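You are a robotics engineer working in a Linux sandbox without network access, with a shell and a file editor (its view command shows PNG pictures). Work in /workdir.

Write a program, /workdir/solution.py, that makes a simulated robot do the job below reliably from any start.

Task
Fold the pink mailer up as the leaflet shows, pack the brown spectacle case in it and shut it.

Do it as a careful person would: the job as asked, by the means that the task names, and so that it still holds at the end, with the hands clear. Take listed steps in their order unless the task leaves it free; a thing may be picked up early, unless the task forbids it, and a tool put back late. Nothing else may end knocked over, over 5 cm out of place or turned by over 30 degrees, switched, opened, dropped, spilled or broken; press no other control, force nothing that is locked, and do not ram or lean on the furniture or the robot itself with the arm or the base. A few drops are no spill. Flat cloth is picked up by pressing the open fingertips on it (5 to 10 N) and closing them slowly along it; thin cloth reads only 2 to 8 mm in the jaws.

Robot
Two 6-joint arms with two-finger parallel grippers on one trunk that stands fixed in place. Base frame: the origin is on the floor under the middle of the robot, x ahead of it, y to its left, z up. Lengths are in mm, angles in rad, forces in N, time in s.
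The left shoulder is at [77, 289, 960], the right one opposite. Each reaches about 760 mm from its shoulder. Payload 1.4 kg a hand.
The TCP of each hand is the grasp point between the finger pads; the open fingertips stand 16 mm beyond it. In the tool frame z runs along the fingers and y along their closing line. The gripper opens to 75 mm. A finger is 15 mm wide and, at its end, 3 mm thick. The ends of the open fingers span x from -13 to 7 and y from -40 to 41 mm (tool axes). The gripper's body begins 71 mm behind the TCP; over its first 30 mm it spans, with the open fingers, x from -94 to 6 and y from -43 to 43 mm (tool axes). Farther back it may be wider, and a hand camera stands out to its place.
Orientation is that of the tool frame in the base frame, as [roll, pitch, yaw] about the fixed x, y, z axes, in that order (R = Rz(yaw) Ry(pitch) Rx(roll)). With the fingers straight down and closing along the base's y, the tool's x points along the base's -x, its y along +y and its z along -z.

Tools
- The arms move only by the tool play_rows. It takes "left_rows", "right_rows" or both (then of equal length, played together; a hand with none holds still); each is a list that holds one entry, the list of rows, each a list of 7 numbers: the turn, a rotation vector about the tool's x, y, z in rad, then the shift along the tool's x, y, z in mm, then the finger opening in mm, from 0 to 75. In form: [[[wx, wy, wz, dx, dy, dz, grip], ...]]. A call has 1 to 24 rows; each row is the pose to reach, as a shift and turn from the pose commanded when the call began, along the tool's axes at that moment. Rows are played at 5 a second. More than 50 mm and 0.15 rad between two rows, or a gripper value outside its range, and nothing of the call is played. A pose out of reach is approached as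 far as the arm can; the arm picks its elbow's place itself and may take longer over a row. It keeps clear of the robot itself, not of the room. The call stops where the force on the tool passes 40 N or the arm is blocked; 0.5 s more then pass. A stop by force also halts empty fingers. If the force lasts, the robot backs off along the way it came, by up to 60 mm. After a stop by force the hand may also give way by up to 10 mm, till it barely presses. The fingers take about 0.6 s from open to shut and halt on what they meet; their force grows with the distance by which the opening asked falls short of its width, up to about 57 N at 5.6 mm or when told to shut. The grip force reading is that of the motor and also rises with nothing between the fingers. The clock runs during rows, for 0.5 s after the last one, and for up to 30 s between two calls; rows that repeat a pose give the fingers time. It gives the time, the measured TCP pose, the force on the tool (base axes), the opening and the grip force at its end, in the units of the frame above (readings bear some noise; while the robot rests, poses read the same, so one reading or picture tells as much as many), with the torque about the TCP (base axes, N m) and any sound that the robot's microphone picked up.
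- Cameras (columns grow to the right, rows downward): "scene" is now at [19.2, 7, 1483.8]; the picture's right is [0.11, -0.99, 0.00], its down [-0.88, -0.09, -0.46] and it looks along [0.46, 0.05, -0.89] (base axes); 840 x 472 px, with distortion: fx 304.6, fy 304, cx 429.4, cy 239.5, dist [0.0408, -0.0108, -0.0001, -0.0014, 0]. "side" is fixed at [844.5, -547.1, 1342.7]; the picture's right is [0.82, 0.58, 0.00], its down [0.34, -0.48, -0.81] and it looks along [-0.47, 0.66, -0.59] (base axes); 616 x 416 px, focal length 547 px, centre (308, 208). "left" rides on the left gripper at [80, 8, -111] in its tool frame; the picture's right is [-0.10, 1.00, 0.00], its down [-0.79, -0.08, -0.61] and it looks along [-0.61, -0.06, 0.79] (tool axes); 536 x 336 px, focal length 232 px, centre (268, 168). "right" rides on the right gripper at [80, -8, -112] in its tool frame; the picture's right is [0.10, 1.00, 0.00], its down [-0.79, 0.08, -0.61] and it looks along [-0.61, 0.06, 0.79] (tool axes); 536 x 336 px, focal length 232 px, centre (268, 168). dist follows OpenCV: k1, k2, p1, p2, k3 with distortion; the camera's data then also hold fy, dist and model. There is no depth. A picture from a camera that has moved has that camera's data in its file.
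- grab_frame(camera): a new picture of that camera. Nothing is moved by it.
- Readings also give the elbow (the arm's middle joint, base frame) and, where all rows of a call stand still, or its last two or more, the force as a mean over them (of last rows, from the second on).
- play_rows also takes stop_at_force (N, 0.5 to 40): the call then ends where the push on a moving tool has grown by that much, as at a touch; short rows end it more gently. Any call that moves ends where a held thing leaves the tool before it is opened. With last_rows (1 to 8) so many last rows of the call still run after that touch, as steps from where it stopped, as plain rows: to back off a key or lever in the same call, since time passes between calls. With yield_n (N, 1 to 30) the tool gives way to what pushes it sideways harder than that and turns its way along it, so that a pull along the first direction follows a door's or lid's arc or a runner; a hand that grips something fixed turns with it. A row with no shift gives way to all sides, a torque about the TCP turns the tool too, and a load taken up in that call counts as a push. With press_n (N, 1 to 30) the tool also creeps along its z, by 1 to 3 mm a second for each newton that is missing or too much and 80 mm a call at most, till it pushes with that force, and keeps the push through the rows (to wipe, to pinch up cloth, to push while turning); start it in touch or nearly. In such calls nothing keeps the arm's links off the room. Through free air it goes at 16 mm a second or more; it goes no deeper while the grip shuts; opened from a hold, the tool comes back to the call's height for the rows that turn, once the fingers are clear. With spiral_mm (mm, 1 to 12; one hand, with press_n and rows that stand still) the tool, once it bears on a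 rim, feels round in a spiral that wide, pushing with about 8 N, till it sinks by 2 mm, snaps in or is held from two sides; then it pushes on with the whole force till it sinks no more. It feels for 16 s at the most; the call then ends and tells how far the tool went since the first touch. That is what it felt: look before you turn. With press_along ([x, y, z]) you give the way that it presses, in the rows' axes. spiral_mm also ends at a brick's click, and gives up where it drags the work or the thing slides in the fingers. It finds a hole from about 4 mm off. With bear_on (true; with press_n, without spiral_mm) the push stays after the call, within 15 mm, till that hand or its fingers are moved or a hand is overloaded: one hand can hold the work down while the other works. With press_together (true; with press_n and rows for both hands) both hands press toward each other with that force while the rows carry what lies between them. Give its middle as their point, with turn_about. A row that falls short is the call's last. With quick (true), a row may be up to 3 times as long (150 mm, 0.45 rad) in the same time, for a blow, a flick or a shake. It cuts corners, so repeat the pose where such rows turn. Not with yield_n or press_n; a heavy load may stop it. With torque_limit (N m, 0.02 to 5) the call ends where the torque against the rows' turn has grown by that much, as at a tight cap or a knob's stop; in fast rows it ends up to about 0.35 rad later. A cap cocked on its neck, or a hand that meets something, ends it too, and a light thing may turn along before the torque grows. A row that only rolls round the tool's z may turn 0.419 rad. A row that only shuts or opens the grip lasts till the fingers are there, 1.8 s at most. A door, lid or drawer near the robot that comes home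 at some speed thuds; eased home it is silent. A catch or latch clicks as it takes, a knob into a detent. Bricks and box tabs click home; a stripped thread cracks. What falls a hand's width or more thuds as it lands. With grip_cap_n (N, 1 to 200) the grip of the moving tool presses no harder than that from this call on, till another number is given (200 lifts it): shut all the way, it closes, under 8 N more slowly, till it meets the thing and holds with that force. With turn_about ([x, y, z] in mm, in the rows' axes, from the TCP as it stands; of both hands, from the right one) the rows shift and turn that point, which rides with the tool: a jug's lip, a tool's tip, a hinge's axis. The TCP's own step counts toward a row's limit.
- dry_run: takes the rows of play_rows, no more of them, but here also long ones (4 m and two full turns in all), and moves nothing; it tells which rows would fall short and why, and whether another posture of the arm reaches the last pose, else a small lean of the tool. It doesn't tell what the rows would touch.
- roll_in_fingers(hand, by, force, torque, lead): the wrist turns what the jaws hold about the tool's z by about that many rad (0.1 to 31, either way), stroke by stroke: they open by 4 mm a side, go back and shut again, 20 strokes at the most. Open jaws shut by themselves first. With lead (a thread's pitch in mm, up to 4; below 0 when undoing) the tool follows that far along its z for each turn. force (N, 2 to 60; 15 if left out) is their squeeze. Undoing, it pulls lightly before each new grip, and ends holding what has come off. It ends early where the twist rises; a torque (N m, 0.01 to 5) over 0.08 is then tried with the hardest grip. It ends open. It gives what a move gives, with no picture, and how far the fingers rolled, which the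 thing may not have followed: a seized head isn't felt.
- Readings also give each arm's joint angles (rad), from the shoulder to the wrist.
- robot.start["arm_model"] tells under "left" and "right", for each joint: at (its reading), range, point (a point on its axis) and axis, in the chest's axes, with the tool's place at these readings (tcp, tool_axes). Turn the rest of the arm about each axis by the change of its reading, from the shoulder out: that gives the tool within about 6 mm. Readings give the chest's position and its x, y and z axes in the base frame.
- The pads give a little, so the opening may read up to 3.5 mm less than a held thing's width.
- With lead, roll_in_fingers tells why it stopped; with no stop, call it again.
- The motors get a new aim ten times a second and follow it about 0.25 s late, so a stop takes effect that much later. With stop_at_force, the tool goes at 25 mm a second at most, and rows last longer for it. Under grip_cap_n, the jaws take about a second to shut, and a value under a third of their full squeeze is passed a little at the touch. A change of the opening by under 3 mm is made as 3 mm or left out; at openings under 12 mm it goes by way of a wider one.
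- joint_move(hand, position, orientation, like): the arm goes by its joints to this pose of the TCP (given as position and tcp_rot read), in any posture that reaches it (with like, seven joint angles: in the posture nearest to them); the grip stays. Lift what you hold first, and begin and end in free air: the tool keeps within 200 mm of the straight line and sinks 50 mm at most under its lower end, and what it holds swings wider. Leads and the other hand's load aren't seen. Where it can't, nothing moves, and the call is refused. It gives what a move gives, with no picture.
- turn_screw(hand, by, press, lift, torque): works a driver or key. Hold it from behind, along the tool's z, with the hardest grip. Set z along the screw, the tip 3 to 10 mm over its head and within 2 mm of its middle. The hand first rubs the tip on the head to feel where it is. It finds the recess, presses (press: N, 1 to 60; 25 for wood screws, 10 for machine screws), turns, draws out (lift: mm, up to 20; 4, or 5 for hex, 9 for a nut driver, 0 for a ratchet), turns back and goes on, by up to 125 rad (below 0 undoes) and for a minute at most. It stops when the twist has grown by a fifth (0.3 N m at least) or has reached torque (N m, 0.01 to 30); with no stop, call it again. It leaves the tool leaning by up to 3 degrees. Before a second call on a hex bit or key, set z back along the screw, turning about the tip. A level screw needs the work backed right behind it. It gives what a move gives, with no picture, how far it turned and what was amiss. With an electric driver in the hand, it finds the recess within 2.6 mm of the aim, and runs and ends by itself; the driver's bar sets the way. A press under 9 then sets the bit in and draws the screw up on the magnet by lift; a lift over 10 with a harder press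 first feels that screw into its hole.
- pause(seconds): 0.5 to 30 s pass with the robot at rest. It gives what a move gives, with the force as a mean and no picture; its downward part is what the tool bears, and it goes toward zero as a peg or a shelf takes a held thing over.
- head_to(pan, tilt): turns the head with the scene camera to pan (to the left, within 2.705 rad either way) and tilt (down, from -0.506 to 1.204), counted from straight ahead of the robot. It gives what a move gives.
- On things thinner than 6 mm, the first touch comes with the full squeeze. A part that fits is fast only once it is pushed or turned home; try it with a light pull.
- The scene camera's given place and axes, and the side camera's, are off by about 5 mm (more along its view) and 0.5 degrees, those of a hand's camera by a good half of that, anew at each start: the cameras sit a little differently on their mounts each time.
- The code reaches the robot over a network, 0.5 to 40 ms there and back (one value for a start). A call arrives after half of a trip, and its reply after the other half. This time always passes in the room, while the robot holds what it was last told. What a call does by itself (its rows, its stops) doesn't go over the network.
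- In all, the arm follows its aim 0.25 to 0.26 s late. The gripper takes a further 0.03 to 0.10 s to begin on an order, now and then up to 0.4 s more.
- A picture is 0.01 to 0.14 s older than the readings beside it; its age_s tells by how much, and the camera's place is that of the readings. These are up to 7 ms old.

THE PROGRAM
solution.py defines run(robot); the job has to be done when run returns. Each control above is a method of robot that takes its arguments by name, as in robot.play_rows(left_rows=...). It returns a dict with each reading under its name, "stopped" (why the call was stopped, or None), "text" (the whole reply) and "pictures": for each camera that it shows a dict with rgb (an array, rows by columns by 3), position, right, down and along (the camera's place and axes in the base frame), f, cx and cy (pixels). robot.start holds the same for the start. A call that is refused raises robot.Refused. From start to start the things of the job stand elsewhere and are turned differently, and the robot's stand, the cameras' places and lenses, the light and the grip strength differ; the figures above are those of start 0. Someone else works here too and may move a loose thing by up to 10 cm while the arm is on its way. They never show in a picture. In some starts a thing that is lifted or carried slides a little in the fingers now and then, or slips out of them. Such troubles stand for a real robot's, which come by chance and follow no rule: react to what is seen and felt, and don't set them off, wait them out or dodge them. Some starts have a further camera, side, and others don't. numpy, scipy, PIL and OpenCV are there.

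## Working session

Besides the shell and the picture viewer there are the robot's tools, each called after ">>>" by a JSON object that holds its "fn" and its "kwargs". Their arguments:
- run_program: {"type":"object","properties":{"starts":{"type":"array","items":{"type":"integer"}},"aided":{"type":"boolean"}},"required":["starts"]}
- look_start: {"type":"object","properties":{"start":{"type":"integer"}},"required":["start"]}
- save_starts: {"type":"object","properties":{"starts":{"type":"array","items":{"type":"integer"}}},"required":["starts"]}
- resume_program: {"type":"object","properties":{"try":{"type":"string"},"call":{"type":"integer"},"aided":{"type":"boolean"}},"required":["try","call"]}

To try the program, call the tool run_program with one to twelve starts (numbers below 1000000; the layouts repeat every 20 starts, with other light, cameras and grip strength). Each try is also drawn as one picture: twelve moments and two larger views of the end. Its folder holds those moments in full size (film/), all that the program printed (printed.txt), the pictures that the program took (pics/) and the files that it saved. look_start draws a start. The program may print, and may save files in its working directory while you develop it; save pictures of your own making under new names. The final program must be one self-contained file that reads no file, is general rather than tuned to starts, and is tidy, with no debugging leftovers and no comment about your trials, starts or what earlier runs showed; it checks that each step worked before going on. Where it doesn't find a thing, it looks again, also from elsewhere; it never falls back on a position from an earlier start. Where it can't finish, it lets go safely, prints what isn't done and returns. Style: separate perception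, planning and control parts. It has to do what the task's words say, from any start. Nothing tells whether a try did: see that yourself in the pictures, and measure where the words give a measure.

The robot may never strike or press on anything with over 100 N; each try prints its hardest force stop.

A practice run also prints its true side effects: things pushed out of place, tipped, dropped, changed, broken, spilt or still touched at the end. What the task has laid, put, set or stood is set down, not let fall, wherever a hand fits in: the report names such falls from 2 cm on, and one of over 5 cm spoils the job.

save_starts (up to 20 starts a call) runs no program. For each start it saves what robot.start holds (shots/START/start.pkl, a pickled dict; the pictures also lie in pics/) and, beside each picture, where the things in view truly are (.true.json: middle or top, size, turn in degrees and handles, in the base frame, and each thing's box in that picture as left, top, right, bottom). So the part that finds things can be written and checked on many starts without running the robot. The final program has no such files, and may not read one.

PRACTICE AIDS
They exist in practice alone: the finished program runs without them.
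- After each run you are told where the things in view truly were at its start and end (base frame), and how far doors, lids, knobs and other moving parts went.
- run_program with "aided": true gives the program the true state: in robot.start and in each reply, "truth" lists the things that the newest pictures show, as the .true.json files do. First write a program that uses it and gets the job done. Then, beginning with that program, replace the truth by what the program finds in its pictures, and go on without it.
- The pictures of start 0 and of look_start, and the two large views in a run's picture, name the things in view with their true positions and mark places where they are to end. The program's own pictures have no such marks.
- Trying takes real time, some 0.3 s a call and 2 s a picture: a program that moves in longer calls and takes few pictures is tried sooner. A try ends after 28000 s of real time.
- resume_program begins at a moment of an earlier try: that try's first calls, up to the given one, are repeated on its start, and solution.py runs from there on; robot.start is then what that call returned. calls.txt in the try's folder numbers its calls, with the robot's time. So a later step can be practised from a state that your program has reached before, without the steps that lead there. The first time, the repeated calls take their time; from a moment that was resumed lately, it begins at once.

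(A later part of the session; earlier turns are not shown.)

```bash
cd /workdir; cat src/p4_vision.py
```

```text
# ------------------------------------------------------------------ perception

CELL = 4.0
GRID = np.stack(np.meshgrid(np.arange(-100, 1000, CELL), np.arange(-560, 700, CELL), [TABLE_Z],
                            indexing="ij"), -1)[:, :, 0]


def cell_of(points):
    return (points[..., :2] - GRID[0, 0, :2]) / CELL


def image_of(picture, points):
    """The pixels at which points in the camera's frame show."""
    depth = np.maximum(points[..., 2], 1)
    x, y = points[..., 0] / depth, points[..., 1] / depth
    if "dist" in picture:
        k1, k2, p1, p2 = picture["dist"][:4]
        r2 = np.minimum(x * x + y * y, 4)
        gain = 1 + k1 * r2 + k2 * r2 * r2
        x, y = (x * gain + 2 * p1 * x * y + p2 * (r2 + 2 * x * x),
                y * gain + p1 * (r2 + 2 * y * y) + 2 * p2 * x * y)
    return np.stack([picture["cx"] + picture["f"] * x,
                     picture["cy"] + picture.get("fy", picture["f"]) * y], -1) - 0.5


class View:
    """One picture with its camera."""

    def __init__(self, picture, camera):
        self.picture, self.camera, self.slack = picture, camera, np.full(6, 1e-3)
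        self.rgb = cv2.GaussianBlur(picture["rgb"].astype(np.float32), (0, 0), 0.7) + 4
        self.chroma = np.log(self.rgb[..., [0, 2]] / self.rgb[..., [1]])
        self.free = np.ones(self.rgb.shape[:2], np.uint8)
        self.glare = np.clip((self.rgb - 250) / 6, 0, 1)

    def sort_colours(self, table_colour):
        """Tells pink, brown and the robot's greys by how they differ from the table's colour."""
        red, blue = np.moveaxis(self.chroma - table_colour, -1, 0)
        self.red, self.blue = red, blue
        ruddy = (red + 0.6 * blue) / 0.28
        clipped = self.glare[..., 0] * np.maximum(ruddy, blue / 0.11 - ruddy)
        pink = np.minimum(ruddy + clipped, (blue + 0.05) / 0.08)
        self.pink = np.clip(pink - self.glare[..., 1], 0, 1).astype(np.float32)
        self.brown = (red > 0.24) & (ruddy > 0.55) & (blue < -0.05)
        self.tint = 0.7 * self.rgb @ [1, -np.exp(table_colour).sum(), 1]
        dull = (ruddy < 0.45) & (cv2.blur(blue - red, (5, 5)) < 0.36)
        self.grey = dull & (blue > 0.06)
        dark = dull & (self.rgb[..., 1] < (0.35 + 0.3 * self.grey) * np.percentile(self.rgb[..., 1], 90))
        dark = cv2.morphologyEx(dark.astype(np.uint8), cv2.MORPH_OPEN, np.ones((5, 5)))
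        self.free[cv2.dilate(dark, np.ones((3, 3))) > 0] = 0

    def project(self, points):
        return image_of(self.picture, apply(inverse(self.camera), points))

    def hide(self, points):
        """Leaves out the part of the picture that the hull of the points covers."""
        local = apply(inverse(self.camera), points)
        local = local[local[:, 2] > 10]
        if len(local) > 2:
            hull = cv2.convexHull(np.round(image_of(self.picture, local)).astype(np.int32))
            cv2.fillConvexPoly(self.free, hull, 0)
            cv2.polylines(self.free, [hull], True, 0, 7)

    @staticmethod
    def sample(image, pixels, outside=0.0):
        return map_coordinates(image, [pixels[..., 1], pixels[..., 0]], order=1, cval=outside)

    def from_above(self, image, height=0.0):
        """The image as a map of the table, one cell for each point of GRID."""
        return self.sample(image.astype(np.float32), self.project(GRID + Z * height))

    def colours(self, cells=True):
        """The colours at those of the cells of GRID that are well lit, but don't glare."""
        green = self.from_above(self.rgb[..., 1])
        lit = cells & (green > 0.6 * np.percentile(green[green > 0], 90))
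        lit &= self.from_above(self.glare[..., 0]) == 0
        return np.stack([self.from_above(self.chroma[..., k])[lit] for k in (0, 1)], -1)


def find_beige(scene):
    """The table's colour in the scene camera."""
    colours = scene.colours()
    return np.median(colours[np.abs(colours - [0.06, -0.14]).max(1) < 0.16], 0)


def find_table_colour(views, scene, frame):
    """The table's colour in a camera of any cast, taken where the scene shows the table bare."""
    bare = ((find_table(scene, frame) > 0) & (np.linalg.norm(GRID - frame[:3, 3], axis=-1) < 450)
            & (scene.from_above(cv2.blur(np.hypot(scene.red, scene.blue), (3, 3))) < 0.06))
    samples = [view.colours(distance_transform_edt(bare) * CELL > 20) for view in views]
    medians = [np.median(colours, 0) for colours in samples if len(colours) > 30]
    return np.median(medians, 0) if medians else find_beige(scene)


def find_blank(view, yaws=range(-180, 180, 3)):
    """The frame on the table at which the flat blank's shape matches best."""
    pink = view.from_above(view.pink * view.free, BOARD)
    bare = view.from_above((np.hypot(view.red, view.blue) < 0.1) & (view.rgb[..., 1] > 70)
                           & (view.free > 0), BOARD)
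    span = np.arange(-BLANK_REACH - 20, BLANK_REACH + 21, CELL)
    around = np.stack(np.meshgrid(span, span, [0], indexing="ij"), -1)[:, :, 0]
    best = (-np.inf, None)
    for yaw in yaws:
        inside = (panel_at(around @ turn(Z, yaw)) >= 0).astype(np.float32)
        ring = cv2.dilate(inside, np.ones((11, 11))) - inside
        score = (cv2.filter2D(pink, -1, inside - ring, borderType=cv2.BORDER_CONSTANT)
                 - cv2.filter2D(bare, -1, inside, borderType=cv2.BORDER_CONSTANT)) / inside.sum()
        if score.max() > best[0]:
            x, y, _ = GRID[np.unravel_index(score.argmax(), score.shape)]
            best = (score.max(), on_table(x, y, yaw))
    return best[1]


class Outline:
    """The mailer's edges that a view should show, for a guess at its frame and angles."""

    def __init__(self, view, frame, angles):
        poses = panel_poses(angles)
        eye = apply(inverse(frame), view.camera[:3, 3])
        facing = np.sign([apply(inverse(p), eye)[2] for p in poses])
        flat = EDGE_POINT + Z * BOARD / 2 * facing[EDGE_PANEL, None]

        def place(points):
            return place_points(poses, EDGE_PANEL, points)

        def show(points):
            return view.project(apply(frame, place(points)))

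        pixels = show(flat)
        along = show(flat + 0.5 * np.cross(Z, EDGE_NORMAL)) - pixels
        normals = along[:, ::-1] * [1, -1] / (np.linalg.norm(along, axis=1)[:, None] + 1e-9)
        spread = ((show(flat + 0.5 * EDGE_NORMAL) - pixels) * normals).sum(1) * 2
        normals *= np.sign(spread)[:, None]
        mm_a_pixel = 1 / np.maximum(np.abs(spread), 0.02)[:, None]
        ahead = apply(inverse(view.camera) @ frame, place(flat))[:, 2] > 20
        seen = (ahead & (np.abs(spread) > 0.1) & (view.sample(view.free, pixels) > 0)
                & (first_hit(poses, eye, place(flat - EDGE_NORMAL)) == EDGE_PANEL))
        behind = np.maximum(*[first_hit(poses, eye, place(flat + EDGE_NORMAL * (1 + k * mm_a_pixel)))
                              for k in (1, 3)])
        self.panel, self.flat, self.behind = EDGE_PANEL[seen], flat[seen], behind[seen]
        self.pixels, self.normals = pixels[seen], normals[seen]


def place_points(poses, panels, points):
    return np.einsum("nij,nj->ni", poses[panels, :3, :3], points) + poses[panels, :3, 3]


def find_pink_rims(view, pixels, normals, reach):
    """Along each normal, the step from pink to something else: whether found, and how far off."""
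    steps = np.arange(-reach - 3, reach + 3.1, 0.5)
    line = pixels[:, None] + normals[:, None] * steps[:, None]
    pink, free = view.sample(view.pink, line), view.sample(view.free, line)
    tint = view.sample(view.tint, line)
    inner, outer = (pink[:, :-12] + pink[:, 2:-10]) / 2, (pink[:, 12:] + pink[:, 10:-2]) / 2
    usable = (inner > 0.65) & (outer < 0.45) & (free[:, :-12] > 0) & (free[:, 12:] > 0)
    fall = np.maximum(tint[:, 5:-7] - tint[:, 7:-5], 0) * usable
    offsets = steps[6:-6]
    best = (fall * np.exp(-0.5 * (offsets / reach) ** 2)).argmax(1)
    fall = np.maximum(tint[:, 5:-7] - tint[:, 7:-5], 0) * (np.abs(offsets - offsets[best, None]) <= 2)
    found = usable[np.arange(len(best)), best] & (fall.max(1) > 2.5)
    return found, (fall ** 2 * offsets).sum(1) / ((fall ** 2).sum(1) + 1e-9)


class Fit:
    """Lays the mailer's outline on one or more views.

    spread is how far its frame may be off (turns, then shifts, in its own axes);
    loose names the angles to fit as well, each with how far it may be off.
    """

    def __init__(self, views, frame, angles, spread, loose=None, reaches=(16, 8, 4, 2.5)):
        self.views, self.start, self.guess, self.loose = views, frame, angles, loose or {}
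        spread = np.concatenate([spread, list(self.loose.values())] + [v.slack for v in views])
        self.x = np.zeros(len(spread))
        self.place()
        for reach in reaches:
            matches = [self.match(k, reach) for k in range(len(views))]
            for _ in range(4):
                parts = [self.misses(k, *match[:4]) for k, match in enumerate(matches)]
                miss, slopes = (np.concatenate(part) for part in zip(*parts))
                weighted = slopes.T / (max(reach / 4, 1.0) ** 2 + (2 * miss) ** 2)
                self.information = weighted @ slopes
                self.x -= np.linalg.solve(self.information + np.diag(spread ** -2.0),
                                          weighted @ miss + self.x / spread ** 2)
                self.place()
        self.share = (np.abs(miss) < 1.2).sum() / max(sum(match[4] for match in matches), 50)

    def place(self):
        frame, folds, cameras = np.split(self.x, [6, 6 + len(self.loose)])
        self.frame = self.start @ nudge(frame)
        self.angles = {**self.guess, **{name: self.guess.get(name, 0) + change
                                        for name, change in zip(self.loose, folds)}}
        self.poses = panel_poses(self.angles)
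        self.cameras = [view.camera @ nudge(change)
                        for view, change in zip(self.views, cameras.reshape(-1, 6))]

    def match(self, k, reach):
        """The outline's points that are found in a view, where, and how many were sought."""
        view = self.views[k]
        outline = Outline(view, view.camera @ inverse(self.cameras[k]) @ self.frame, self.angles)
        burnt = view.sample(view.glare[..., 1], outline.pixels - 3 * outline.normals) > 0.5
        rim = np.flatnonzero(outline.behind < 0)
        found, offsets = find_pink_rims(view, outline.pixels[rim], outline.normals[rim], reach)
        use = rim[found]
        goals = outline.pixels[use] + outline.normals[use] * offsets[found, None]
        return outline.panel[use], outline.flat[use], goals, outline.normals[use], (~burnt[rim]).sum()

    def misses(self, k, panels, flat, goals, normals):
        """By how many pixels the matched points are off, and how that changes with the fit."""
        def off(points):
            return ((image_of(self.views[k].picture, points) - goals) * normals).sum(1)

        def twist(points, gradient):
            return np.c_[np.radians(np.cross(points, gradient)), gradient]

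        points, seen_from = place_points(self.poses, panels, flat), inverse(self.cameras[k]) @ self.frame
        local = apply(seen_from, points)
        gradient = np.stack([off(local + 0.1 * e) - off(local) for e in (X, Y, Z)], -1) / 0.1
        slopes = np.zeros((len(points), len(self.x)))
        slopes[:, :6] = twist(points, gradient @ seen_from[:3, :3])
        creases, axes = crease_lines(self.poses)
        for column, j in enumerate(map(NAMES.index, self.loose), 6):
            slopes[:, column] = CARRIES[j, panels] * np.radians(
                np.cross(points - creases[j], slopes[:, 3:6]) @ axes[j])
        first = 6 + len(self.loose) + 6 * k
        slopes[:, first:first + 6] = -twist(local, gradient)
        return off(local), slopes


CORNERS = [np.c_[panel[3], np.zeros(len(panel[3]))] for panel in PANELS.values()]
CORNER_POINT = np.vstack(CORNERS)
CORNER_PANEL = np.repeat(range(len(CORNERS)), [len(corners) for corners in CORNERS])


class Canvas:
    """What speaks for and against the mailer and its edges at each pixel of a view."""

    def __init__(self, view):
        self.view, self.camera = view, view.camera
        brown = cv2.blur(view.brown.astype(np.float32), (5, 5)) > 0.5
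        known = (view.free > 0) & (cv2.dilate(brown.astype(np.uint8), np.ones((5, 5))) == 0)
        self.region = (np.clip(4 * view.pink - 2.2, -1, 1) * (known & ~view.grey) * 0.08).astype(np.float32)
        light = np.log(view.rgb[..., 1] + 20)
        steps = [np.hypot(np.roll(light, -1, k) - light, 0.2 * (np.roll(view.pink, -1, k) - view.pink))
                 for k in (0, 1)]
        usual = cv2.blur(np.hypot(*steps), (9, 9)) + 0.012
        steps = np.array([cv2.GaussianBlur(np.minimum(step / usual, 2), (0, 0), 1.2) for step in steps])
        self.edges = ((2.4 * steps - 1.3) * known).astype(np.float32)

    def project(self, points):
        return image_of(self.view.picture, apply(inverse(self.camera), points))

    def facets(self, poses, panels):
        """For each panel its corners' pixels, and its nearness as a linear function of the pixel."""
        result = []
        for index in panels:
            points = apply(inverse(self.camera) @ poses[index], CORNERS[index])
            pixels = image_of(self.view.picture, points)
            terms = np.c_[pixels, np.ones(len(pixels))]
            nearness = np.linalg.solve(terms.T @ terms + 1e-4 * np.eye(3), terms.T @ (1 / points[:, 2]))
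            result.append((index, pixels, nearness))
        return result

    @staticmethod
    def paint(labels, nearness, corner, facets):
        """Draws the facets into labels where they are nearer than what is drawn there."""
        for index, pixels, (across, down, level) in facets:
            (left, top), (right, bottom) = np.clip([pixels.min(0) - corner, pixels.max(0) - corner + 2],
                                                   0, labels.shape[::-1]).astype(int)
            if right > left and bottom > top:
                inside = np.zeros((bottom - top, right - left), np.uint8)
                outline = np.round((pixels - corner - [left, top]) * 8).astype(np.int32)
                cv2.fillPoly(inside, [outline], 1, shift=3)
                near = (across * (np.arange(left, right) + corner[0])
                        + (down * (np.arange(top, bottom) + corner[1]) + level)[:, None])
                shown = (inside > 0) & (near > nearness[top:bottom, left:right])
                np.copyto(labels[top:bottom, left:right], index + 1, where=shown, casting="unsafe")
                np.copyto(nearness[top:bottom, left:right], near, where=shown, casting="unsafe")
        return labels, nearness

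    def scores(self, guesses, moving):
        """How well each of several sets of panel poses suits the view; they differ in the moving panels."""
        facets = [self.facets(poses, np.flatnonzero(moving)) for poses in guesses]
        pixels = np.vstack([facet[1] for guess in facets for facet in guess])
        (left, top), (right, bottom) = np.clip([pixels.min(0) - 2, pixels.max(0) + 3],
                                               0, self.region.shape[::-1]).astype(int)
        region, (down, across) = self.region[top:bottom, left:right], self.edges[:, top:bottom, left:right]
        region, down, across = region.ravel(), down[:-1].ravel(), across[:, :-1].ravel()
        shape = (bottom - top, right - left)
        still = self.paint(np.zeros(shape, np.uint8), np.zeros(shape, np.float32), (left, top),
                           self.facets(guesses[0], np.flatnonzero(~moving)))
        scores = []
        for guess in facets:
            labels = self.paint(still[0].copy(), still[1].copy(), (left, top), guess)[0]
            scores.append(region @ (labels > 0).ravel() + down @ (labels[1:] != labels[:-1]).ravel()
                          + across @ (labels[:, 1:] != labels[:, :-1]).ravel())
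        return np.array(scores)


def surface_points():
    """Evenly spread points of the flat blank, and their panels."""
    span = np.arange(-BLANK_REACH, BLANK_REACH, CELL) + 1
    points = np.array(list(product(span, span, [0])))
    panels = panel_at(points)
    return points[panels >= 0], panels[panels >= 0]


SURFACE_POINT, SURFACE_PANEL = surface_points()


def sweep_table(canvases, angles, yaws, layer=25):
    """The frame, anywhere on the table, at which the mailer's low parts show most pink in all views."""
    points = place_points(panel_poses(angles), SURFACE_PANEL, SURFACE_POINT)
    levels = np.round(points[:, 2] / layer)
    maps = {level: sum(canvas.view.from_above(np.minimum(canvas.region, 2 * canvas.region), level * layer)
                       for canvas in canvases) for level in np.unique(levels[levels < 3])}
    best = (-np.inf, None)
    for yaw in yaws:
        cells, score = np.round((points @ turn(Z, yaw).T)[:, :2] / CELL).astype(int), 0
        for level, pink in maps.items():
            size = np.abs(cells[levels == level]).max(0)
            shape = np.zeros(2 * size + 1, np.float32)
            np.add.at(shape, tuple((cells[levels == level] + size).T), 1)
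            score = score + cv2.filter2D(pink, -1, shape, borderType=cv2.BORDER_CONSTANT)
        if score.max() > best[0]:
            best = (score.max(), on_table(*GRID[np.unravel_index(score.argmax(), score.shape)][:2], yaw))
    return best[1]


def fold_options(angles, wide):
    """List after list of other values for some of the angles, each made from their latest values."""
    def span(name, step, low, high, reach):
        values = np.arange(low, high + 1, step) if wide else angles[name] + np.linspace(-reach, reach, 13)
        return [{name: value} for value in values]

    if "back" not in locked(angles):
        if wide:
            yield [{"back": back, "lid": lid} for back in range(0, 106, 7) for lid in (0, 20)]
        for reach in (8, 3) if wide else (3,):
            for a, b in ((1, 0), (2, -2.6)):
                yield [{"back": angles["back"] + a * d, "lid": angles["lid"] + b * d}
                       for d in np.linspace(-reach, reach, 11)]
    elif wide:
        yield [{"lid": lid, "tuck": tuck} for lid in range(-10, 91, 5) for tuck in range(0, 97, 16)]
    yield span("lid", 2, -14, 92, 3)
    yield span("front", 3, 0, 120, 6)
    yield span("tuck", 4, -12, 112, 8)
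    for side in SIDES:
        if wide:
            yield [roll(side, outer, bend) for outer in range(0, 81, 8) for bend in range(0, 121, 12)]
        for reach in (12, 6) if wide else (6,):
            for a, b in ((1, 0), (1, -2), (0, 1)):
                yield [roll(side, angles[f"{side} outer"] + a * d, bend_of(angles, side) + b * d)
                       for d in np.linspace(-reach, reach, 9)]
        yield span(f"{side} wing", 4, -12, 112, 8)
        for ear in ("front ear", "back ear"):
            yield span(f"{side} {ear}", 4, -72, 150, 8)


class Shape:
    """The mailer's frame and angles that suit the views best, sought from a guess at both."""

    def __init__(self, canvases, frame, angles):
        self.canvases, self.frame, self.former, self.angles = canvases, frame, angles, dict(angles)
        self.fit(12, {}, (16, 8, 4, 2.5))
        for wide in (True, True, False):
            for options in fold_options(self.angles, wide):
                self.choose(options)
            loose = {name: 4 for name in self.angles if name not in locked(self.angles)}
            fit = self.fit(6, loose, (8, 4, 2.5) if wide else (4, 2.5))
        self.score, self.share = self.scores([self.angles], CARRIES[0])[0], fit.share
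        self.angles = fit.angles

    def fit(self, shift, loose, reaches):
        fit = Fit([canvas.view for canvas in self.canvases], self.frame, self.angles,
                  [0.01, 0.01, shift / 3, shift, shift, 0.01], loose, reaches)
        self.frame = fit.frame
        for canvas, camera in zip(self.canvases, fit.cameras):
            canvas.camera = camera
        return fit

    def scores(self, guesses, moving):
        poses = [self.frame @ panel_poses(angles) for angles in guesses]
        changes = np.array([[angles[name] - was for name, was in self.former.items()] for angles in guesses])
        sunk = [TABLE_Z - place_points(each, CORNER_PANEL, CORNER_POINT)[:, 2].min() for each in poses]
        return (sum(canvas.scores(poses, moving) for canvas in self.canvases)
                - 2 * np.log1p((changes / 8) ** 2).sum(1) - 10 * np.maximum(sunk, 0))

    def choose(self, options):
        """Takes the best of the options, or keeps the angles as they are."""
        guesses = [{**self.angles, **option} for option in [{}, *options]]
        guesses = np.unique([list({**guess, **locked(guess)}.values()) for guess in guesses], axis=0)
        moving = CARRIES[1:][np.ptp(guesses, axis=0) > 0].any(0)
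        guesses = [dict(zip(self.angles, guess)) for guess in guesses]
        self.angles.update(guesses[self.scores(guesses, moving).argmax() if moving.any() else 0])


def find_mailer(views, frame, angles):
    """The mailer's shape where it was thought to be, or elsewhere if it suits the views better there."""
    canvases = [Canvas(view) for view in views]
    best = Shape(canvases, frame, angles)
    if best.share < 0.7 or not is_near(best.frame, frame, 4, 10):
        elsewhere = sweep_table(canvases, angles, heading(frame) + np.arange(-48, 49, 6))
        if not is_near(elsewhere, best.frame, 7, 15):
            best = max(best, Shape(canvases, elsewhere, angles), key=lambda shape: shape.score)
        best = max(best, Shape(canvases, best.frame, angles), key=lambda shape: shape.score)
    return best


def find_table(view, frame):
    """A map of how far inside the table's top each point of GRID lies."""
    green = view.from_above(view.rgb[..., 1])
    bare = view.from_above(np.hypot(view.red, view.blue) < 0.09) > 0.5
    covered = view.from_above((view.pink > 0.3) | (view.red > 0.25)) > 0.5
    top = (bare & (green > 0.55 * np.percentile(green[bare], 80))) | covered
    top = cv2.morphologyEx(top.astype(np.uint8), cv2.MORPH_CLOSE, np.ones((4, 4)))
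    labels = cv2.connectedComponents(cv2.morphologyEx(top, cv2.MORPH_OPEN, np.ones((9, 9))))[1]
    top = binary_fill_holes(labels == labels[tuple(cell_of(frame[:3, 3]).astype(int))])
    return distance_transform_edt(top) * CELL


def least_margin(table, points):
    return map_coordinates(table, cell_of(points).T, order=1).min()


def case_hull():
    """Points on the spectacle case, whose edges are rounded."""
    ball = [(cos(a) * cos(b), sin(a) * cos(b), sin(b))
            for a in range(0, 360, 30) for b in range(-90, 91, 30)]
    return np.array([Z * CASE[2] / 2 + np.sign(np.round(p, 3) + 1e-4) * (CASE / 2 - 11)
                     + np.multiply(p, 11) for p in ball])


CASE_HULL = case_hull()
COMPASS = np.array([(cos(a), sin(a)) for a in range(0, 360, 10)])


def find_case(view, near=None):
    """The spectacle case's frame on the table, fitted to a brown patch; None if none fits."""
    brown = (view.brown & (view.free > 0)).astype(np.uint8)
    brown = cv2.morphologyEx(brown, cv2.MORPH_CLOSE, np.ones((5, 5)))
    count, labels = cv2.connectedComponents(brown)
    cells = view.sample(labels, np.round(view.project(GRID + Z * CASE[2] / 2)))
    best = (np.inf, None)
    for label in range(1, count):
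        spots = GRID[cells == label][:, :2]
        if not 0.6 < len(spots) * CELL ** 2 / (CASE[0] * CASE[1]) < 3:
            continue
        if near is not None and np.linalg.norm(spots.mean(0) - near[:2]) > 200:
            continue
        extent = (np.argwhere(labels == label)[:, ::-1] @ COMPASS.T).max(0)

        def misses(x):
            return (view.project(apply(on_table(*x), CASE_HULL)) @ COMPASS.T).max(0) - extent

        along = np.linalg.svd(spots - spots.mean(0), full_matrices=False)[2][0]
        x = least_squares(misses, [*spots.mean(0), bearing(along)], loss="soft_l1").x
        scale = np.linalg.norm(on_table(*x)[:3, 3] - view.camera[:3, 3]) / view.picture["f"]
        miss = np.abs(misses(x)).mean() * scale
        if miss < min(best[0], 7):
            best = (miss, on_table(*x))
    return best[1]


def find_packed_case(canvases, frame):
    """The case's pose in the tray's frame, though the walls hide parts of it; None if it isn't there."""
    def placed(x):
        return pose(turn(Z, x[2]), [x[0], x[1], BOARD])

    extents = {}
    for canvas in canvases:
        tray = canvas.project(apply(frame, list(product((-90, 90), (-55, 55), (0, 52)))))
        inside = cv2.fillConvexPoly(0 * canvas.view.free, cv2.convexHull(np.round(tray).astype(np.int32)), 1)
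        pixels = np.argwhere(cv2.blur(1.0 * inside * canvas.view.brown, (7, 7)) > 0.5)[:, ::-1]
        if len(pixels) > 100:
            extents[canvas] = (pixels @ COMPASS.T).max(0)

    def misses(x):
        hull = apply(frame @ placed(x), CASE_HULL)
        hidden = np.concatenate([(canvas.project(hull) @ COMPASS.T).max(0) - extent
                                 for canvas, extent in extents.items()])
        return np.minimum(hidden, 0.5 * np.log1p(np.abs(hidden)))

    return placed(least_squares(misses, [0, 0, 0], loss="soft_l1").x) if len(extents) > 1 else None


def find_apexes(arm, pictures):
    """The pixels at which the open fingers' dark tips end in the hand's own pictures."""
    grey = np.median([picture["rgb"].mean(-1) for picture in pictures], 0)
    steps = np.stack(np.meshgrid(*[np.arange(-14, 14.1, 0.25)] * 2), -1)
    apexes = []
    for guess in image_of(pictures[0], apply(inverse(arm.mount), APEXES)):
        patch = View.sample(grey, guess + steps)
        dark = steps[patch < np.percentile(patch, [3, 70]).mean()]
        top = dark[dark[:, 1] < dark[:, 1].min() + 1.5]
        apexes.append(guess + [top[:, 0].mean(), top[:, 1].min()])
    return np.array(apexes)


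class Sighting:
    """The flat blank as a hand's camera saw it."""

    def __init__(self, joints, view, fit):
        self.joints, self.picture = joints, view.picture
        self.blank = inverse(view.camera) @ fit.frame
        doubt = (4 * np.linalg.inv(fit.information[:6, :6] + 1e-6 * np.eye(6))
                 + np.diag([0.15] * 3 + [0.7] * 3) ** 2)
        self.weight = np.linalg.cholesky(np.linalg.inv(doubt)).T


def find_sightings(views, frame):
    """The sightings of the blank in those of the views, given with their joints, that show it."""
    sightings = []
    for view, joints in views.items():
        guess = find_blank(view, heading(frame) + np.arange(-12, 13, 3))
        fit = Fit([view], guess, {}, [4, 4, 4, 15, 15, 15], reaches=(24, 16, 8, 4, 2.5))
        if fit.share > 0.65:
            sightings.append(Sighting(joints, view, fit))
    return sightings


def calibrate(arms, sightings, frame):
    """Finds both arms' errors from their sightings of the blank, and returns its frame."""
    apexes = {side: find_apexes(arm, [s.picture for s in sightings[side]])
              for side, arm in arms.items()}

    def misses(x):
        now, result = frame @ nudge(np.r_[0, 0, x[:3], 0]), [x[:3] / [3, 10, 10]]
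        for (side, arm), errors in zip(arms.items(), x[3:].reshape(2, -1)):
            arm.errors = errors
            tips = image_of(sightings[side][0].picture, apply(inverse(arm.true_mount()), APEXES))
            result += [errors / arm.ERROR_SPREAD, (tips - apexes[side]).ravel() / 0.5]
            result += [s.weight @ difference(s.blank, inverse(arm.true_camera(s.joints)) @ now)
                       for s in sightings[side]]
        return np.concatenate(result)

    guess = np.zeros(3 + 2 * len(Arm.ERROR_SPREAD))
    best = least_squares(misses, guess, loss="soft_l1", f_scale=2, max_nfev=15).x
    return frame @ nudge(np.r_[0, 0, best[:3], 0]), np.sqrt(np.mean(misses(best) ** 2))
```

```bash
cd /workdir; sed -n 330,650p src/p5_plan.py
```

```text
    return stance(*(np.interp(angle, marks, values) for values in zip(*stances)))


def scoop_ways(rests, angles):
    """Open jaws reach over the lid's left rim, and the lower one takes it up."""
    def way(angle):
        matrix = blend(angle, [15, 88], (270, -62, -10), (235, -69, -20))
        return folding(rests, {"back": angle}, "back", (-82, 128), matrix, pad(matrix, -Z), OPEN)

    return [way(angle) for angle in angles]


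def braced(hold, ways):
    """The ways of a holding hand that takes up the sideways push of the other one."""
    return [hold.pushing(-0.7 * way.force * [1, 1, 0]) for way in ways]


def back_wall_ways(rests, angles):
    """The left hand pushes the back wall over from behind."""
    def way(angle):
        matrix = blend(angle, [45, 70, 100, 135, 160],
                       (278, -67, -5), (273, -62, 6), (268, -52, 14), (268, -46, 14), (268, -24, 8))
        spot = [np.interp(angle, [70, 120], ends) for ends in ([-64, -64], [130, 110])]
        return folding(rests, {"back": angle}, "back", spot, matrix)

    return [way(angle) for angle in angles]


def squaring_ways(rests):
    """The left hand comes in behind the back wall and pushes it upright."""
    ways = [folding(rests, {"back": angle}, "back", (-77, 100),
                    blend(angle, [60, 95], (285, -44, 13), (280, -44, 8)), TIP_EDGE)
            for angle in np.linspace(rests["back"] - 8, 96, 5)]
    return ways[0].offsets([-85, -47, 65], [-58, 4, 12], [0, 8, 0]), ways


def front_grasp(side):
    return at(flanking(side, 23), [-33 * SIDES[side], -56.5, 30], opening=36)


def front_wall_ways(rests, angles):
    """The right hand takes the front wall over by its top edge."""
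    def way(angle):
        matrix = blend(angle, [60, 110], (23, 39, -25), (23, 39, -45))
        return rolling(rests, {"front": angle}, "front", np.array([62, -108.0]), matrix, 20, 1)

    return [way(angle) for angle in angles]


def finger_edges(side, opening):
    """Points along the four long edges of one finger."""
    corners = finger_corners(side, opening).reshape(-1, 4, 3)
    return np.vstack([np.linspace(a, b, 6).reshape(-1, 3) for a, b in zip(corners[:3], corners[1:])])


def nudging(rests, folds, panel, spot, matrix, finger=0, opening=0):
    """Shut fingers, or the one given, push on a panel's outside with whichever part leads.

    The spot is where the tip lies over the panel.
    """
    index = NAMES.index(panel)
    points = np.vstack([finger_edges(side, opening) for side in ([finger] if finger else (1, -1))])
    axes = panel_poses({**rests, **folds})[index, :3, :3]
    flat = (points - TIP - Y * finger * opening / 2) @ matrix.T @ axes + [*spot, 0]
    lead = np.where(panel_at(flat) == index, flat[:, 2], -np.inf).argmax()
    return folding(rests, folds, panel, flat[lead, :2], matrix, points[lead], opening)


def ear_way(rests, ear, angle, matrix):
    """Shut fingers behind an ear, clear of the table even where a leaning wall tips the ear down."""
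    spot = [np.interp(angle, [70, 130], ends) for ends in ([138, 135], [69, 76])]
    way = nudging(rests, {ear: angle}, ear, np.sign(PANELS[ear][3][0]) * spot, matrix)
    way.tool[2, 3] += max(11 - apply(way.tool, TIP)[2], 0)
    return way


EAR_STANCES = {
    "left back ear": {20: (248, -46, -5), 70: (273, -39, -23), 158: (276, -8, -38)},
    "left front ear": {-45: (318, -12, 2), 20: (318, -30, -6), 70: (268, -38, -13), 158: (210, -40, -3)},
    "right back ear": {20: (224, 35, -23), 70: (228, 42, -22), 158: (236, 12, -40)},
    "right front ear": {20: (232, 31, -12), 70: (275, 40, -14), 158: (305, 47, -3)}}
EAR_HOLDS = {"right": ((78, 0), 14, -5, 36, -4), "left": ((-65, -3), 14, 186, -20, 0)}


def ear_ways(rests, ear, angles):
    marks, stances = zip(*EAR_STANCES[ear].items())
    return [ear_way(rests, ear, angle, blend(angle, marks, *stances)) for angle in angles]


WALL_HOLDS = {"left": ((-42, -6), 17, 270, -10, -23), "right": ((32, -12), 17, 268, 8, -24)}


def astride(side, out, height, opening, lean, tilt=30, swivel=0):
    """Jaws astride a side flap, placed by the tip of the outer finger and leaning outward."""
    s = -SIDES[side]
    matrix = turn(Z, -swivel * s) @ turn(Y, lean * s) @ stance(270, 0, -tilt)
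    return at(matrix, [out * s, 0, height], pad(matrix, X * s, opening), opening)


def roll_grasp(side):
    return astride(side, 112, 24, 36, 0, 40)


def on_outer_wall(angle, radius):
    """How far out and how high a place on a side wall's outer face lies."""
    return (98 + radius * cos(angle) + BOARD / 2 * sin(angle),
            BOARD / 2 + radius * sin(angle) - BOARD / 2 * cos(angle))


def sheathing(side, push, *row):
    """Jaws astride a side flap that push farther onto it, and lift it a little."""
    deeper, lift = turn(Y, -row[3] * SIDES[side]) @ -Z, turn(Y, -row[3] * SIDES[side]) @ X * SIDES[side]
    return astride(side, *row).pushing(push * (deeper + 0.7 * lift), deeper)


def sheathe_ways(rests, side):
    """Open jaws slide over the lifted side flap as far as its top crease, raising it a little."""
    out, _, height = np.abs(apply(panel_poses(rests)[NAMES.index(f"{side} inner")], X * -206.5 * SIDES[side]))
    if height > 38:
        rows = [(0, out + 35, height + 10, 44, 38, 27), (1, out + 8, height - 25, 44, 38, 27)]
    else:
        rows = [(0, 220, 7, 36, 42, 5, 16), (1, 196, 7, 36, 42, 5, 16), (3, 172, 6, 34, 42, 8, 10),
                (2, 162, 11, 30, 40, 14, 4), (3, 153, 19, 27, 35, 21)]
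    return [sheathing(side, *row) for row in (*rows, (3, 145, 26, 24, 30, 27))]


def clamp_ways(side, radius):
    """The jaws close on the flap, their tips that far from the outer wall's foot."""
    return [sheathing(side, push, *on_outer_wall(34, radius), opening, 27)
            for push, opening in ((3, 21), (2, 13), (2, 5))]


def crease_ways(side, radius):
    """The shut jaws keep the flap straight while they lay the outer wall down and take it up again."""
    def way(angle, lean, push):
        held = astride(side, *np.add(on_outer_wall(angle, radius), [0, 1]), 3, lean)
        return held.pushing(turn(Y, angle * SIDES[side]) @ Z * push)

    down = ((26, 14, -2), (17, 2, -3), (8, -9, -4), (3, -20, -6))
    up = ((15, -14, 0), (35, -12, 1), (52, -12, 2), (64, -12, 2), (50, -4, 0), (34, 8, 0))
    return [way(*key) for key in down], [way(*key) for key in up]


def stand_ways(side, angles):
    """With the flap between the wide open jaws, the outer finger stands the outer wall up."""
    def way(angle):
        inward = turn(Y, angle * SIDES[side]) @ Z
        lean, tilt = np.interp(angle, [45, 89], [45, 58]), np.interp(angle, [30, 75], [18, 30])
        touch = astride(side, *on_outer_wall(angle, 44 - angle / 15), OPEN, lean, tilt)
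        return touch.pushing(np.interp(angle, [35, 65], [1.5, 3.5]) * inward, inward)

    return [way(angle) for angle in angles]


def roll_over_ways(side):
    """The outer finger backs the outer wall while the inner one takes the inner wall down."""
    keys = ((38, 56, 59, 0), (38, 53, 46, 0), (39, 50, 34, 1), (39, 46, 18, 2),
            (35, 42, 7, 3), (29, 36, 2, 3), (24, 30, 0, 3), (21, 23, 0, 2))
    return [astride(side, 100, height, opening, lean).pushing(-Z * press + X * 1.5 * SIDES[side], -Z)
            for height, opening, lean, press in keys]


def crimp_way(side, lean, squeeze, press):
    """The jaws, shut on the roll, lean inward, so that the inner finger drags the inner wall down."""
    s, depth = -SIDES[side], 30
    opening = (8.4 + depth * sin(lean)) / cos(lean)
    way = astride(side, 99.4, 52, opening, -lean)
    corner = way.point - Z * depth / cos(30)
    return at(way.tool[:3, :3], way.place() - Y * depth * sin(30) / cos(30), corner, force=-Z * press,
              torque=-Y * s * squeeze * (depth + 4) * min(lean / 6, 1))


def roll_top_way(side):
    """Flat fingertips across the top of a closed side wall."""
    s = -SIDES[side]
    return at(stance(90 - 90 * s, 0, -15), [94 * s, 2, 53])


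def flanking(side, lean):
    """A hand that comes in from its own side of the mailer, its jaws astride the lid."""
    s = -SIDES[side]
    return stance(90 - 90 * s, lean * s)


def clasp_ways(side):
    """A fingertip that comes to the middle of a closed side wall and pushes on it."""
    s = -SIDES[side]
    way = at(stance(270 - 30 * s, 46 * s, -18), [100 * s, 0, 24], TIP_EDGE)
    return [*way.offsets([50 * s, 0, 70], [22 * s, 0, 0], [3 * s, 0, 0]), way.pushing(-X * 8 * s)]


def flap_grip_ways(rests, side, flap, corner=False):
    """Open jaws slide over the edge of one of the lid's flaps, or over the tuck flap's corner."""
    s = -SIDES[side]
    x, y, lean = (57, 231, 60) if corner else (22, 238, 42) if flap == "tuck" else (110, 165, 52)
    flat = {**rests, flap: 0, "back": 90, "lid": 0}
    way = at(flanking(side, lean), apply(panel_poses(flat)[NAMES.index(flap)], [x * s, y, 0]), opening=40)
    return [turned(flat, rests, flap, way.backed(length)) for length in (85, 45, 0)]


def turned(rests, folds, panel, way):
    """The way of a hand that rides on a panel, once creases are folded to new angles."""
    before, after = (panel_poses(angles)[NAMES.index(panel)] for angles in (rests, {**rests, **folds}))
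    return Way(after @ inverse(before) @ way.tool, way.opening)


WING_FOLDS = [{"left wing": angle, "right wing": angle} for angle in (20, 36, 53, 70, 86, 42)]
TUCK_FOLDS = [{"tuck": angle} for angle in (20, 34, 48, 62, 76, 37)]


def wing_way(rests, side, angle):
    """One finger takes a wing round, while the other one closes in behind the lid."""
    s, wing, radius = -SIDES[side], f"{side} wing", 29
    opening = radius * sin(max(angle, 90)) + np.interp(angle, [90, 120], [11, 6])
    way = nudging(rests, {wing: angle}, wing, (s * (87.5 + radius), 170), flanking(side, 55), s, opening)
    unbacked = np.array([1, angle < 90, 0])
    force = way.force * unbacked * (angle > rests[wing])
    return Way(way.tool, opening, way.point, force, way.drive * unbacked)


def wing_ways(rests, side):
    """The ways by which a hand comes to a bent wing, takes it round to the lid, and lets it go."""
    s = -SIDES[side]
    angles = [*np.linspace(rests[f"{side} wing"] - 16, 112, 7), 127, 142, 155, 166]
    ways = [wing_way(rests, side, angle) for angle in angles]
    matrix = ways[-1].tool[:3, :3]
    out = [at(matrix, [x * s, y, 113], pad(matrix, Y, opening), opening)
           for x, y, opening in ((64, 62, 22), (72, 63, 42), (82, 66, 66))]
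    come = [*ways[0].offsets([55 * s, 8, 40], [14 * s, 8, 0]), ways[0]]
    return come, ways[1:], [*out, out[-1].backed(70)]


def on_lid(folds, x, y):
    """A place on the outside of the lid or its tuck flap."""
    panel = "tuck" if y > PANELS["tuck"][1][1] else "lid"
    return apply(panel_poses({"back": 90, **folds})[NAMES.index(panel)], [x, y, -BOARD / 2])


LID_AJAR = 58


def lid_crease_ways(rests):
    """The right hand takes the lid down where a push is steep enough not to slide the mailer.

    That is on the tuck flap while the lid stands upright, and on its own edge if it leans already.
    """
    keys = [(-5, 0, 33, 25, 25, 0), (6, 8, 32, 24, 28, 0.7), (20, 12, 30, 21, 33, 0.9),
            (42, 10, 25, 16, 38, 0.9), (60, 10, 21, 12, 40, 1), (81, 10, 17, 8, 40, 1)]
    ways, leaning = [], rests["lid"] > 18
    for lid, bent, radius, back, lean, force in through(keys, 9):
        folds = {"lid": lid, "tuck": rests["tuck"] + bent}
        push = turn(X, min(lid + folds["tuck"], 90)) @ -Y * force
        if leaning:
            radius = np.interp(lid - rests["lid"], [2, 37], [-1, -26])
            push = -Z * 3 * (lid > rests["lid"] + 2)
        if lid > rests["lid"] - (7 if leaning else 12):
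            matrix = turn(X, back) @ flanking("right", lean)
            ways.append(at(matrix, on_lid(folds, 10, 217.5 + radius), TIP_EDGE, force=push))
    return ways


def lid_way(lid, force, radius=56):
    """The left hand bears on the lid."""
    down = turn(X, lid) @ -Y
    return at(flanking("left", 50), on_lid({"lid": lid}, -10, 107.5 + radius), TIP_EDGE,
              force=down * force, drive=down)


def hook_way(lid, force, backing=0.0, slack=0.0):
    """One finger of the left hand backs the mailer, and the other one bears on the lid, but for the slack."""
    front, rear = on_lid({"lid": lid}, 10, 161), np.array([10, 58.5, 41])
    opening = min(np.linalg.norm(rear - front) / cos(16) + slack, OPEN)
    matrix = turn(X, bearing((rear - front)[1:])) @ turn(Z, 16) @ flanking("left", 57)
    down = turn(X, lid) @ -Y
    return at(matrix, front, TIP_EDGE - Y * (opening / 2 - slack), opening,
              force=down * force - Y * backing, drive=down)


def tuck_crease_ways(rests):
    """Both hands' ways: the back of the right one's fingers takes the tuck flap in by its edge."""
    lefts, rights = [], []
    for tuck in (*np.linspace(rests["tuck"], 128, 10), 128):
        slope, force = LID_AJAR + tuck, np.interp(tuck - rests["tuck"], [-5, 45], [0, 5.5])
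        edge = on_lid({"lid": LID_AJAR, "tuck": tuck}, -8, 262.5)
        lean = np.interp(slope, [135, 160, 188], [2, 14, 30])
        depth, push = min(12, edge[2] - 62), turn(X, lean - 24) @ Y
        tip = edge - Z * depth - Y * (2.5 + depth * np.interp(slope, [135, 175], [0.3, -0.1]))
        matrix = turn(X, lean) @ flanking("right", 45)
        rights.append(at(matrix, tip, TIP_EDGE, force=push * force, drive=push))
        bearing_down = np.interp(slope, [110, 188], [0.8, 4.5])
        lefts.append(hook_way(LID_AJAR + 2, bearing_down, 0.8 * force - 0.35 * bearing_down))
    return lefts, rights


def tuck_in_ways(rests):
    """Both hands' ways: the right one's tip takes the tuck flap in by its face and rides down with it.

    The tip keeps its hold at first only while the lid springs against it, so the hook bears late.
    """
    lefts, rights, bent = [], [], rests["tuck"]
    keys = [(48, bent - 12, 11, 20), (55, bent + 3, 11, 20), (62, bent + 12, 11, 22), (62, 82, 11, 26),
            (60, 92, 10, 30), (58, 101, 4, 32), (57, 110, 0, 32), *[(56, 119, 0, 32)] * 3,
            (62, 119, 0, 32), (67, 119, 0, 34), (71, 117, 0, 36), (73, 112, 0, 38), (73, 102, 0, 40)]
    for lid, tuck, slack, back in keys:
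        way = folding({**rests, "back": 90}, {"lid": lid, "tuck": tuck}, "tuck", (-8, 248),
                      turn(X, back) @ flanking("right", 35), TIP_EDGE - Y * 2.5)
        rights.append(way if tuck > bent else way.eased())
        backing = max(way.force[1] - 1.5, 0)
        lefts.append(hook_way(59, 0, backing, slack) if slack else hook_way(lid + 2, 1.5, backing))
    return lefts, rights


def packing_frame(table, farther):
    """Where on the table the tray is packed and shut: near by, its lid pointing away."""
    footing = [(70, -35, 0), (-70, -35, 0)]
    for step in range(0, 150, 5):
        x, y = 398 + farther + step / 4, step
        frame = on_table(x, y, bearing([x, y]) * 0.5 - 87)
        if least_margin(table, apply(frame, footing)) > max(45 - step / 2, 20):
            return frame
    raise Trouble("there is no room on the table to pack the mailer")
```

```bash
cd /workdir; for r in 138 139 140 141 142 143 144 146 147 148; do for d in runs/${r}_start*; do [ -f $d/out.txt ] && grep -h "^LOOK" $d/out.txt | awk -v d=$d '{i=index($0,"ERR"); e=substr($0,i+4); if (match(e,/[+-][0-9][0-9]+/)) { n=split(e,a," "); big=""; for(k=1;k<=n;k++){ if (match(a[k],/[+-][0-9]+/)) { v=substr(a[k],RSTART+1,RLENGTH-1)+0; if (v>=20) big=big" "a[k]} } if (big!="") print d, $1, big } }'; done; done | head -80
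```

```text
runs/138_start1001 LOOK29  tuck+23 RW+22
runs/138_start2002 LOOK26  RW+20
runs/138_start2002 LOOK27  RW+28
runs/138_start2036 LOOK1  LFE+131
runs/138_start2036 LOOK29  LW+22 RW+20
runs/138_start2036 LOOK30  LW+23
runs/138_start2037 LOOK24  RW+20
runs/138_start2037 LOOK25  LW+22 RW+23
runs/138_start2076 LOOK1  LI+78 LFE+132
runs/138_start2076 LOOK25  RW+20
runs/138_start2076 LOOK26  tuck+24 RW+20
runs/139_start2072 LOOK27  tuck+24
runs/139_start65 LOOK25  LW+22
runs/139_start65 LOOK26  tuck+24 LW+25
runs/139_start68 LOOK26  LW-67 RW+21
runs/139_start68 LOOK27  LW-72 RW+29
runs/139_start71 LOOK25  tuck+22 LW+22 RW+21
runs/139_start71 LOOK26  tuck+22 LW+21
runs/139_start75 LOOK25  RW+20
runs/139_start77 LOOK26  LW+24
runs/141_start72 LOOK28  LW+21
runs/141_start73 LOOK28  RW+20
runs/141_start73 LOOK29  tuck+32 LW-31 RW+28
runs/141_start74 LOOK27  LW+23 RW+22
runs/141_start74 LOOK28  LW+23
runs/141_start76 LOOK1  LI+83 LFE+133
runs/141_start79 LOOK1  LFE+129
runs/141_start82 LOOK1  LI+30
runs/141_start84 LOOK1  LFE+133
runs/141_start86 LOOK27  tuck+20
runs/141_start86 LOOK28  tuck+24
runs/141_start89 LOOK27  LW+22
runs/141_start89 LOOK28  LW+24 RW+20
runs/144_start78 LOOK30  LW+21
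runs/144_start80 LOOK29  LW-30
runs/144_start85 LOOK29  RW+20
runs/144_start90 LOOK31  LW+23
runs/144_start91 LOOK30  tuck+24 LW+23
runs/144_start91 LOOK31  tuck+28 LW+24
runs/144_start92 LOOK28  RW+22
runs/144_start94 LOOK29  LW-73
runs/144_start94 LOOK30  LW-77
runs/144_start95 LOOK29  tuck+21
runs/148_start110 LOOK18  LFE-90
runs/148_start110 LOOK36  tuck+25
runs/148_start111 LOOK27  LW+23
runs/148_start111 LOOK28  LW+24
runs/148_start113 LOOK32  LW+21
runs/148_start113 LOOK33  tuck+24 LW+21
runs/148_start114 LOOK29  RW+20
runs/148_start114 LOOK30  RW+22
runs/148_start116 LOOK1  LFE+133
runs/148_start116 LOOK32  tuck+20
runs/148_start116 LOOK33  tuck+28
runs/148_start118 LOOK29  LW-30
```

```bash
cd /workdir; ./step 148_start116 'close side wall right 1' 200; ./step 148_start116 'scoop back wall 1' 200; grep -l "isn't in the jaws" runs/14[0-8]_*/printed.txt | while read f; do echo $f $(grep "isn't in the jaws" $f | tr '\n' ';'); done
```

```text
>> close side wall right 1
  .r [147 -1 24] err [10 -2 3] F2+1 box [0 -3 -2] RO=24 RT=73
  .r [126 13 46] err [-2 11 14] F3-2 box [0 -3 -2] front=85 RO=56 RFE=83 RT=79 RI=6
  .r [122 13 48] err [6 11 10] F3-1 box [0 -3 -2] RBE=81 RO=59
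  .r [105 13 52] err [2 11 13] F3-1 box [0 -3 -2] back=79 RBE=86 RO=78 RFE=87
  .r [103 12 52] err [0 11 13] F3-1 box [0 -3 -2] RBE=87 RO=80
  .r [97 8 54] err [-6 6 16] F2+3 box [0 -3 -2] RBE=85 RO=70 RFE=86 RT=83 RI=17
  .r [97 9 53] err [-6 7 15] F2+6 box [0 -3 -2] 
  .r [95 8 52] err [-8 6 13] F2+6 box [0 -3 -2] RBE=87 RO=70 RT=82 RI=19
  .r [93 8 52] err [-11 6 13] F2+6 box [0 -3 -2] RBE=90 RO=72 RT=81 RI=20
  .r [89 8 51] err [-14 6 16] F3+6 box [0 -3 -2] RBE=96 RO=75 RFE=87 RT=78 RI=26
  .r [81 8 48] err [-22 6 19] F3+6 box [0 -3 -2] back=84 RBE=117 RO=86 RFE=89 RI=24
  .r [76 8 46] err [-27 6 22] F3+6 box [0 -3 -2] back=89 RBE=129 RO=92 RFE=102 RI=24
  .r [74 8 45] err [-29 6 24] F2+6 box [0 -3 -2] back=89
squeeze r tip [109 10 43] err [-23 10 21] rot 6 f [-2 -4 9] w0/41N box [0 -3 -2] RBE=126 front=83 RO=90 RFE=92 RT=80 RI=23
squeeze r tip [110 10 43] err [-23 10 21] rot 6 f [-1 -4 10] w0/41N box [0 -3 -2] 
close_side_wall: the right wall isn't in the jaws
  ~~ box [-4, -11, -10] call 435 look | Bench.look(self); state(self, f"s{TRUTH['n']:02d}", quiet=True)
LOOK17 call 438 t812 at 401,-18,-74 moved [-4 -11 -12] vs [0 3 2] 0.87 front=82 back=81 LI=19 LFE=88 LBE=82 RO=51 RT=61 RI=12 RFE=81 RBE=80 cpu9 ERR 
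>> scoop back wall 1
seesaw  r tip [-26 -93 0] err [-1 -4 -2] rot 1 f [0 0 6] w0/41N box [0 -1 -3] lid=-2 back=-3 front=3
under   l tip [-77 124 11] err [1 0 1] rot 0 f [-1 -1 1] w75/0N box [0 -1 -3] 
hold    r tip [-10 -20 -6] err [0 -12 -9] rot 3 f [0 -2 21] w0/41N box [0 -1 -3] lid=0 back=0 front=11
  .l [-80 127 26] err [1 0 2] F1-0 box [0 -1 -3] 
  .l [-78 117 41] err [3 -4 3] F1-1 box [0 -1 -3] 
  .l [-80 109 50] err [1 -3 0] F2-2 box [0 -1 -3] 
  .l [-80 97 59] err [0 -3 -1] F2-2 box [0 -1 -3] 
  .l [-80 84 66] err [0 -4 -1] F3-3 box [0 -1 -3] 
  .l [-80 72 70] err [0 -4 -1] F3-3 box [0 -1 -3] 
  .l [-81 63 72] err [0 -2 0] F3-3 box [0 -1 -3] 
  .l [-81 63 73] err [0 -1 1] F3-3 box [0 -1 -3] 
end     l tip [-82 60 73] err [0 -1 1] rot 0 f [0 2 -1] w75/0N box [0 -1 -3] 
LOOK7 call 174 t328 at 441,-14,-67 moved [0 0 0] vs [0 1 2] 0.96 front=11 LI=19 RI=22 cpu3 ERR 
runs/145_start100/printed.txt close_side_wall: the right wall isn't in the jaws;
runs/145_start102/printed.txt fetch_case: the case isn't in the jaws;
runs/145_start97/printed.txt pack_case: the case isn't in the jaws;
runs/145_start98/printed.txt fetch_case: the case isn't in the jaws;
```

```bash
cd /workdir; ls -t dev | head -30; grep -h "for shift in (\[" dev/bak*/p8_steps.py | sort | uniq -c; ./step 148_start110 'pack case 1' 220; ./step 148_start116 'pack case 1' 220; grep -l "left the tool" runs/1[34]*/out.txt | wc -l; grep -h -B3 -A2 "left the tool" runs/14[0-8]*/out.txt | grep "~~\|>>" | cut -c1-110 | sed 's/.*call [0-9]* //' | sort | uniq -c | sort -rn | head -20
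```

```text
bak147
solution_145.py
bak144
pc2.py
pc0.py
pc1.py
cs.py
bak139
bak138
surv.py
cast.py
bak132
expo.py
bak131
dryall.py
bak124
crease.py
t
ev.py
tune2.py
looks.py
looks_patch.py
tune.py
recal.py
ed.py
see.py
spheres.pkl
gfit.py
guardS2.pkl
guardS.pkl
      2     for shift in ([225, 10, 18], [215, -10, 100], [0, -10, 100]):
      5     for shift in ([225, 10, 18], [215, -10, 72], [0, -10, 72]):
>> pack case 1
case [627 -281] 3 [639.0, -268.0, 756.0] -176.0
over    r tip [247 8 17] err [-1 -6 -6] rot 1 f [0 1 -3] w52/28N box [0 -2 -2] 
over    r tip [236 -7 101] err [-2 -2 -4] rot 1 f [1 3 -1] w52/29N box [0 -2 -2] 
over    r tip [24 -10 100] err [0 -5 -5] rot 1 f [1 -3 -1] w52/28N box [0 -2 -2] 
down    r tip [26 1 8] err [2 -4 3] rot 1 f [0 0 7] w52/28N box [0 -2 -3] 
  !! t1064 ["right hand out of reach, approached as far as the arm can: row 1 (row 1: the arm can't take that pose from this posture; short by 0.0 mm and 0.052 rad)"]
LOOK26 call 606 t1072 at 431,-28,-69 moved [0 0 -1] vs [0 2 2] 0.85 front=89 back=89 LO=89 LT=90 LI=89 LFE=90 LBE=90 RO=89 RT=89 RI=90 RFE=90 RBE=90 cpu2 ERR 
>> pack case 1
case [624 -283] 2 [628.0, -268.0, 756.0] -176.0
over    r tip [245 8 21] err [-1 -5 -6] rot 2 f [1 1 -2] w52/26N box [0 -1 -4] 
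over    r tip [235 -9 104] err [-2 -2 -5] rot 1 f [0 1 -2] w52/26N box [0 -1 -4] 
over    r tip [21 -10 105] err [0 -3 -4] rot 1 f [1 -1 0] w52/26N box [0 -1 -4] 
down    r tip [24 -2 13] err [3 -5 4] rot 1 f [0 -2 10] w52/32N box [0 -1 -4] 
LOOK24 call 623 t1117 at 426,-24,-70 moved [0 1 -1] vs [0 1 5] 0.82 front=89 back=89 LO=90 LT=93 LI=86 LFE=90 LBE=90 RO=90 RT=91 RI=90 RFE=90 RBE=90 cpu2 ERR 
47
      2 crease_side_wall | bench.drive(5, **{side: clamp_ways(side, radius)})
```

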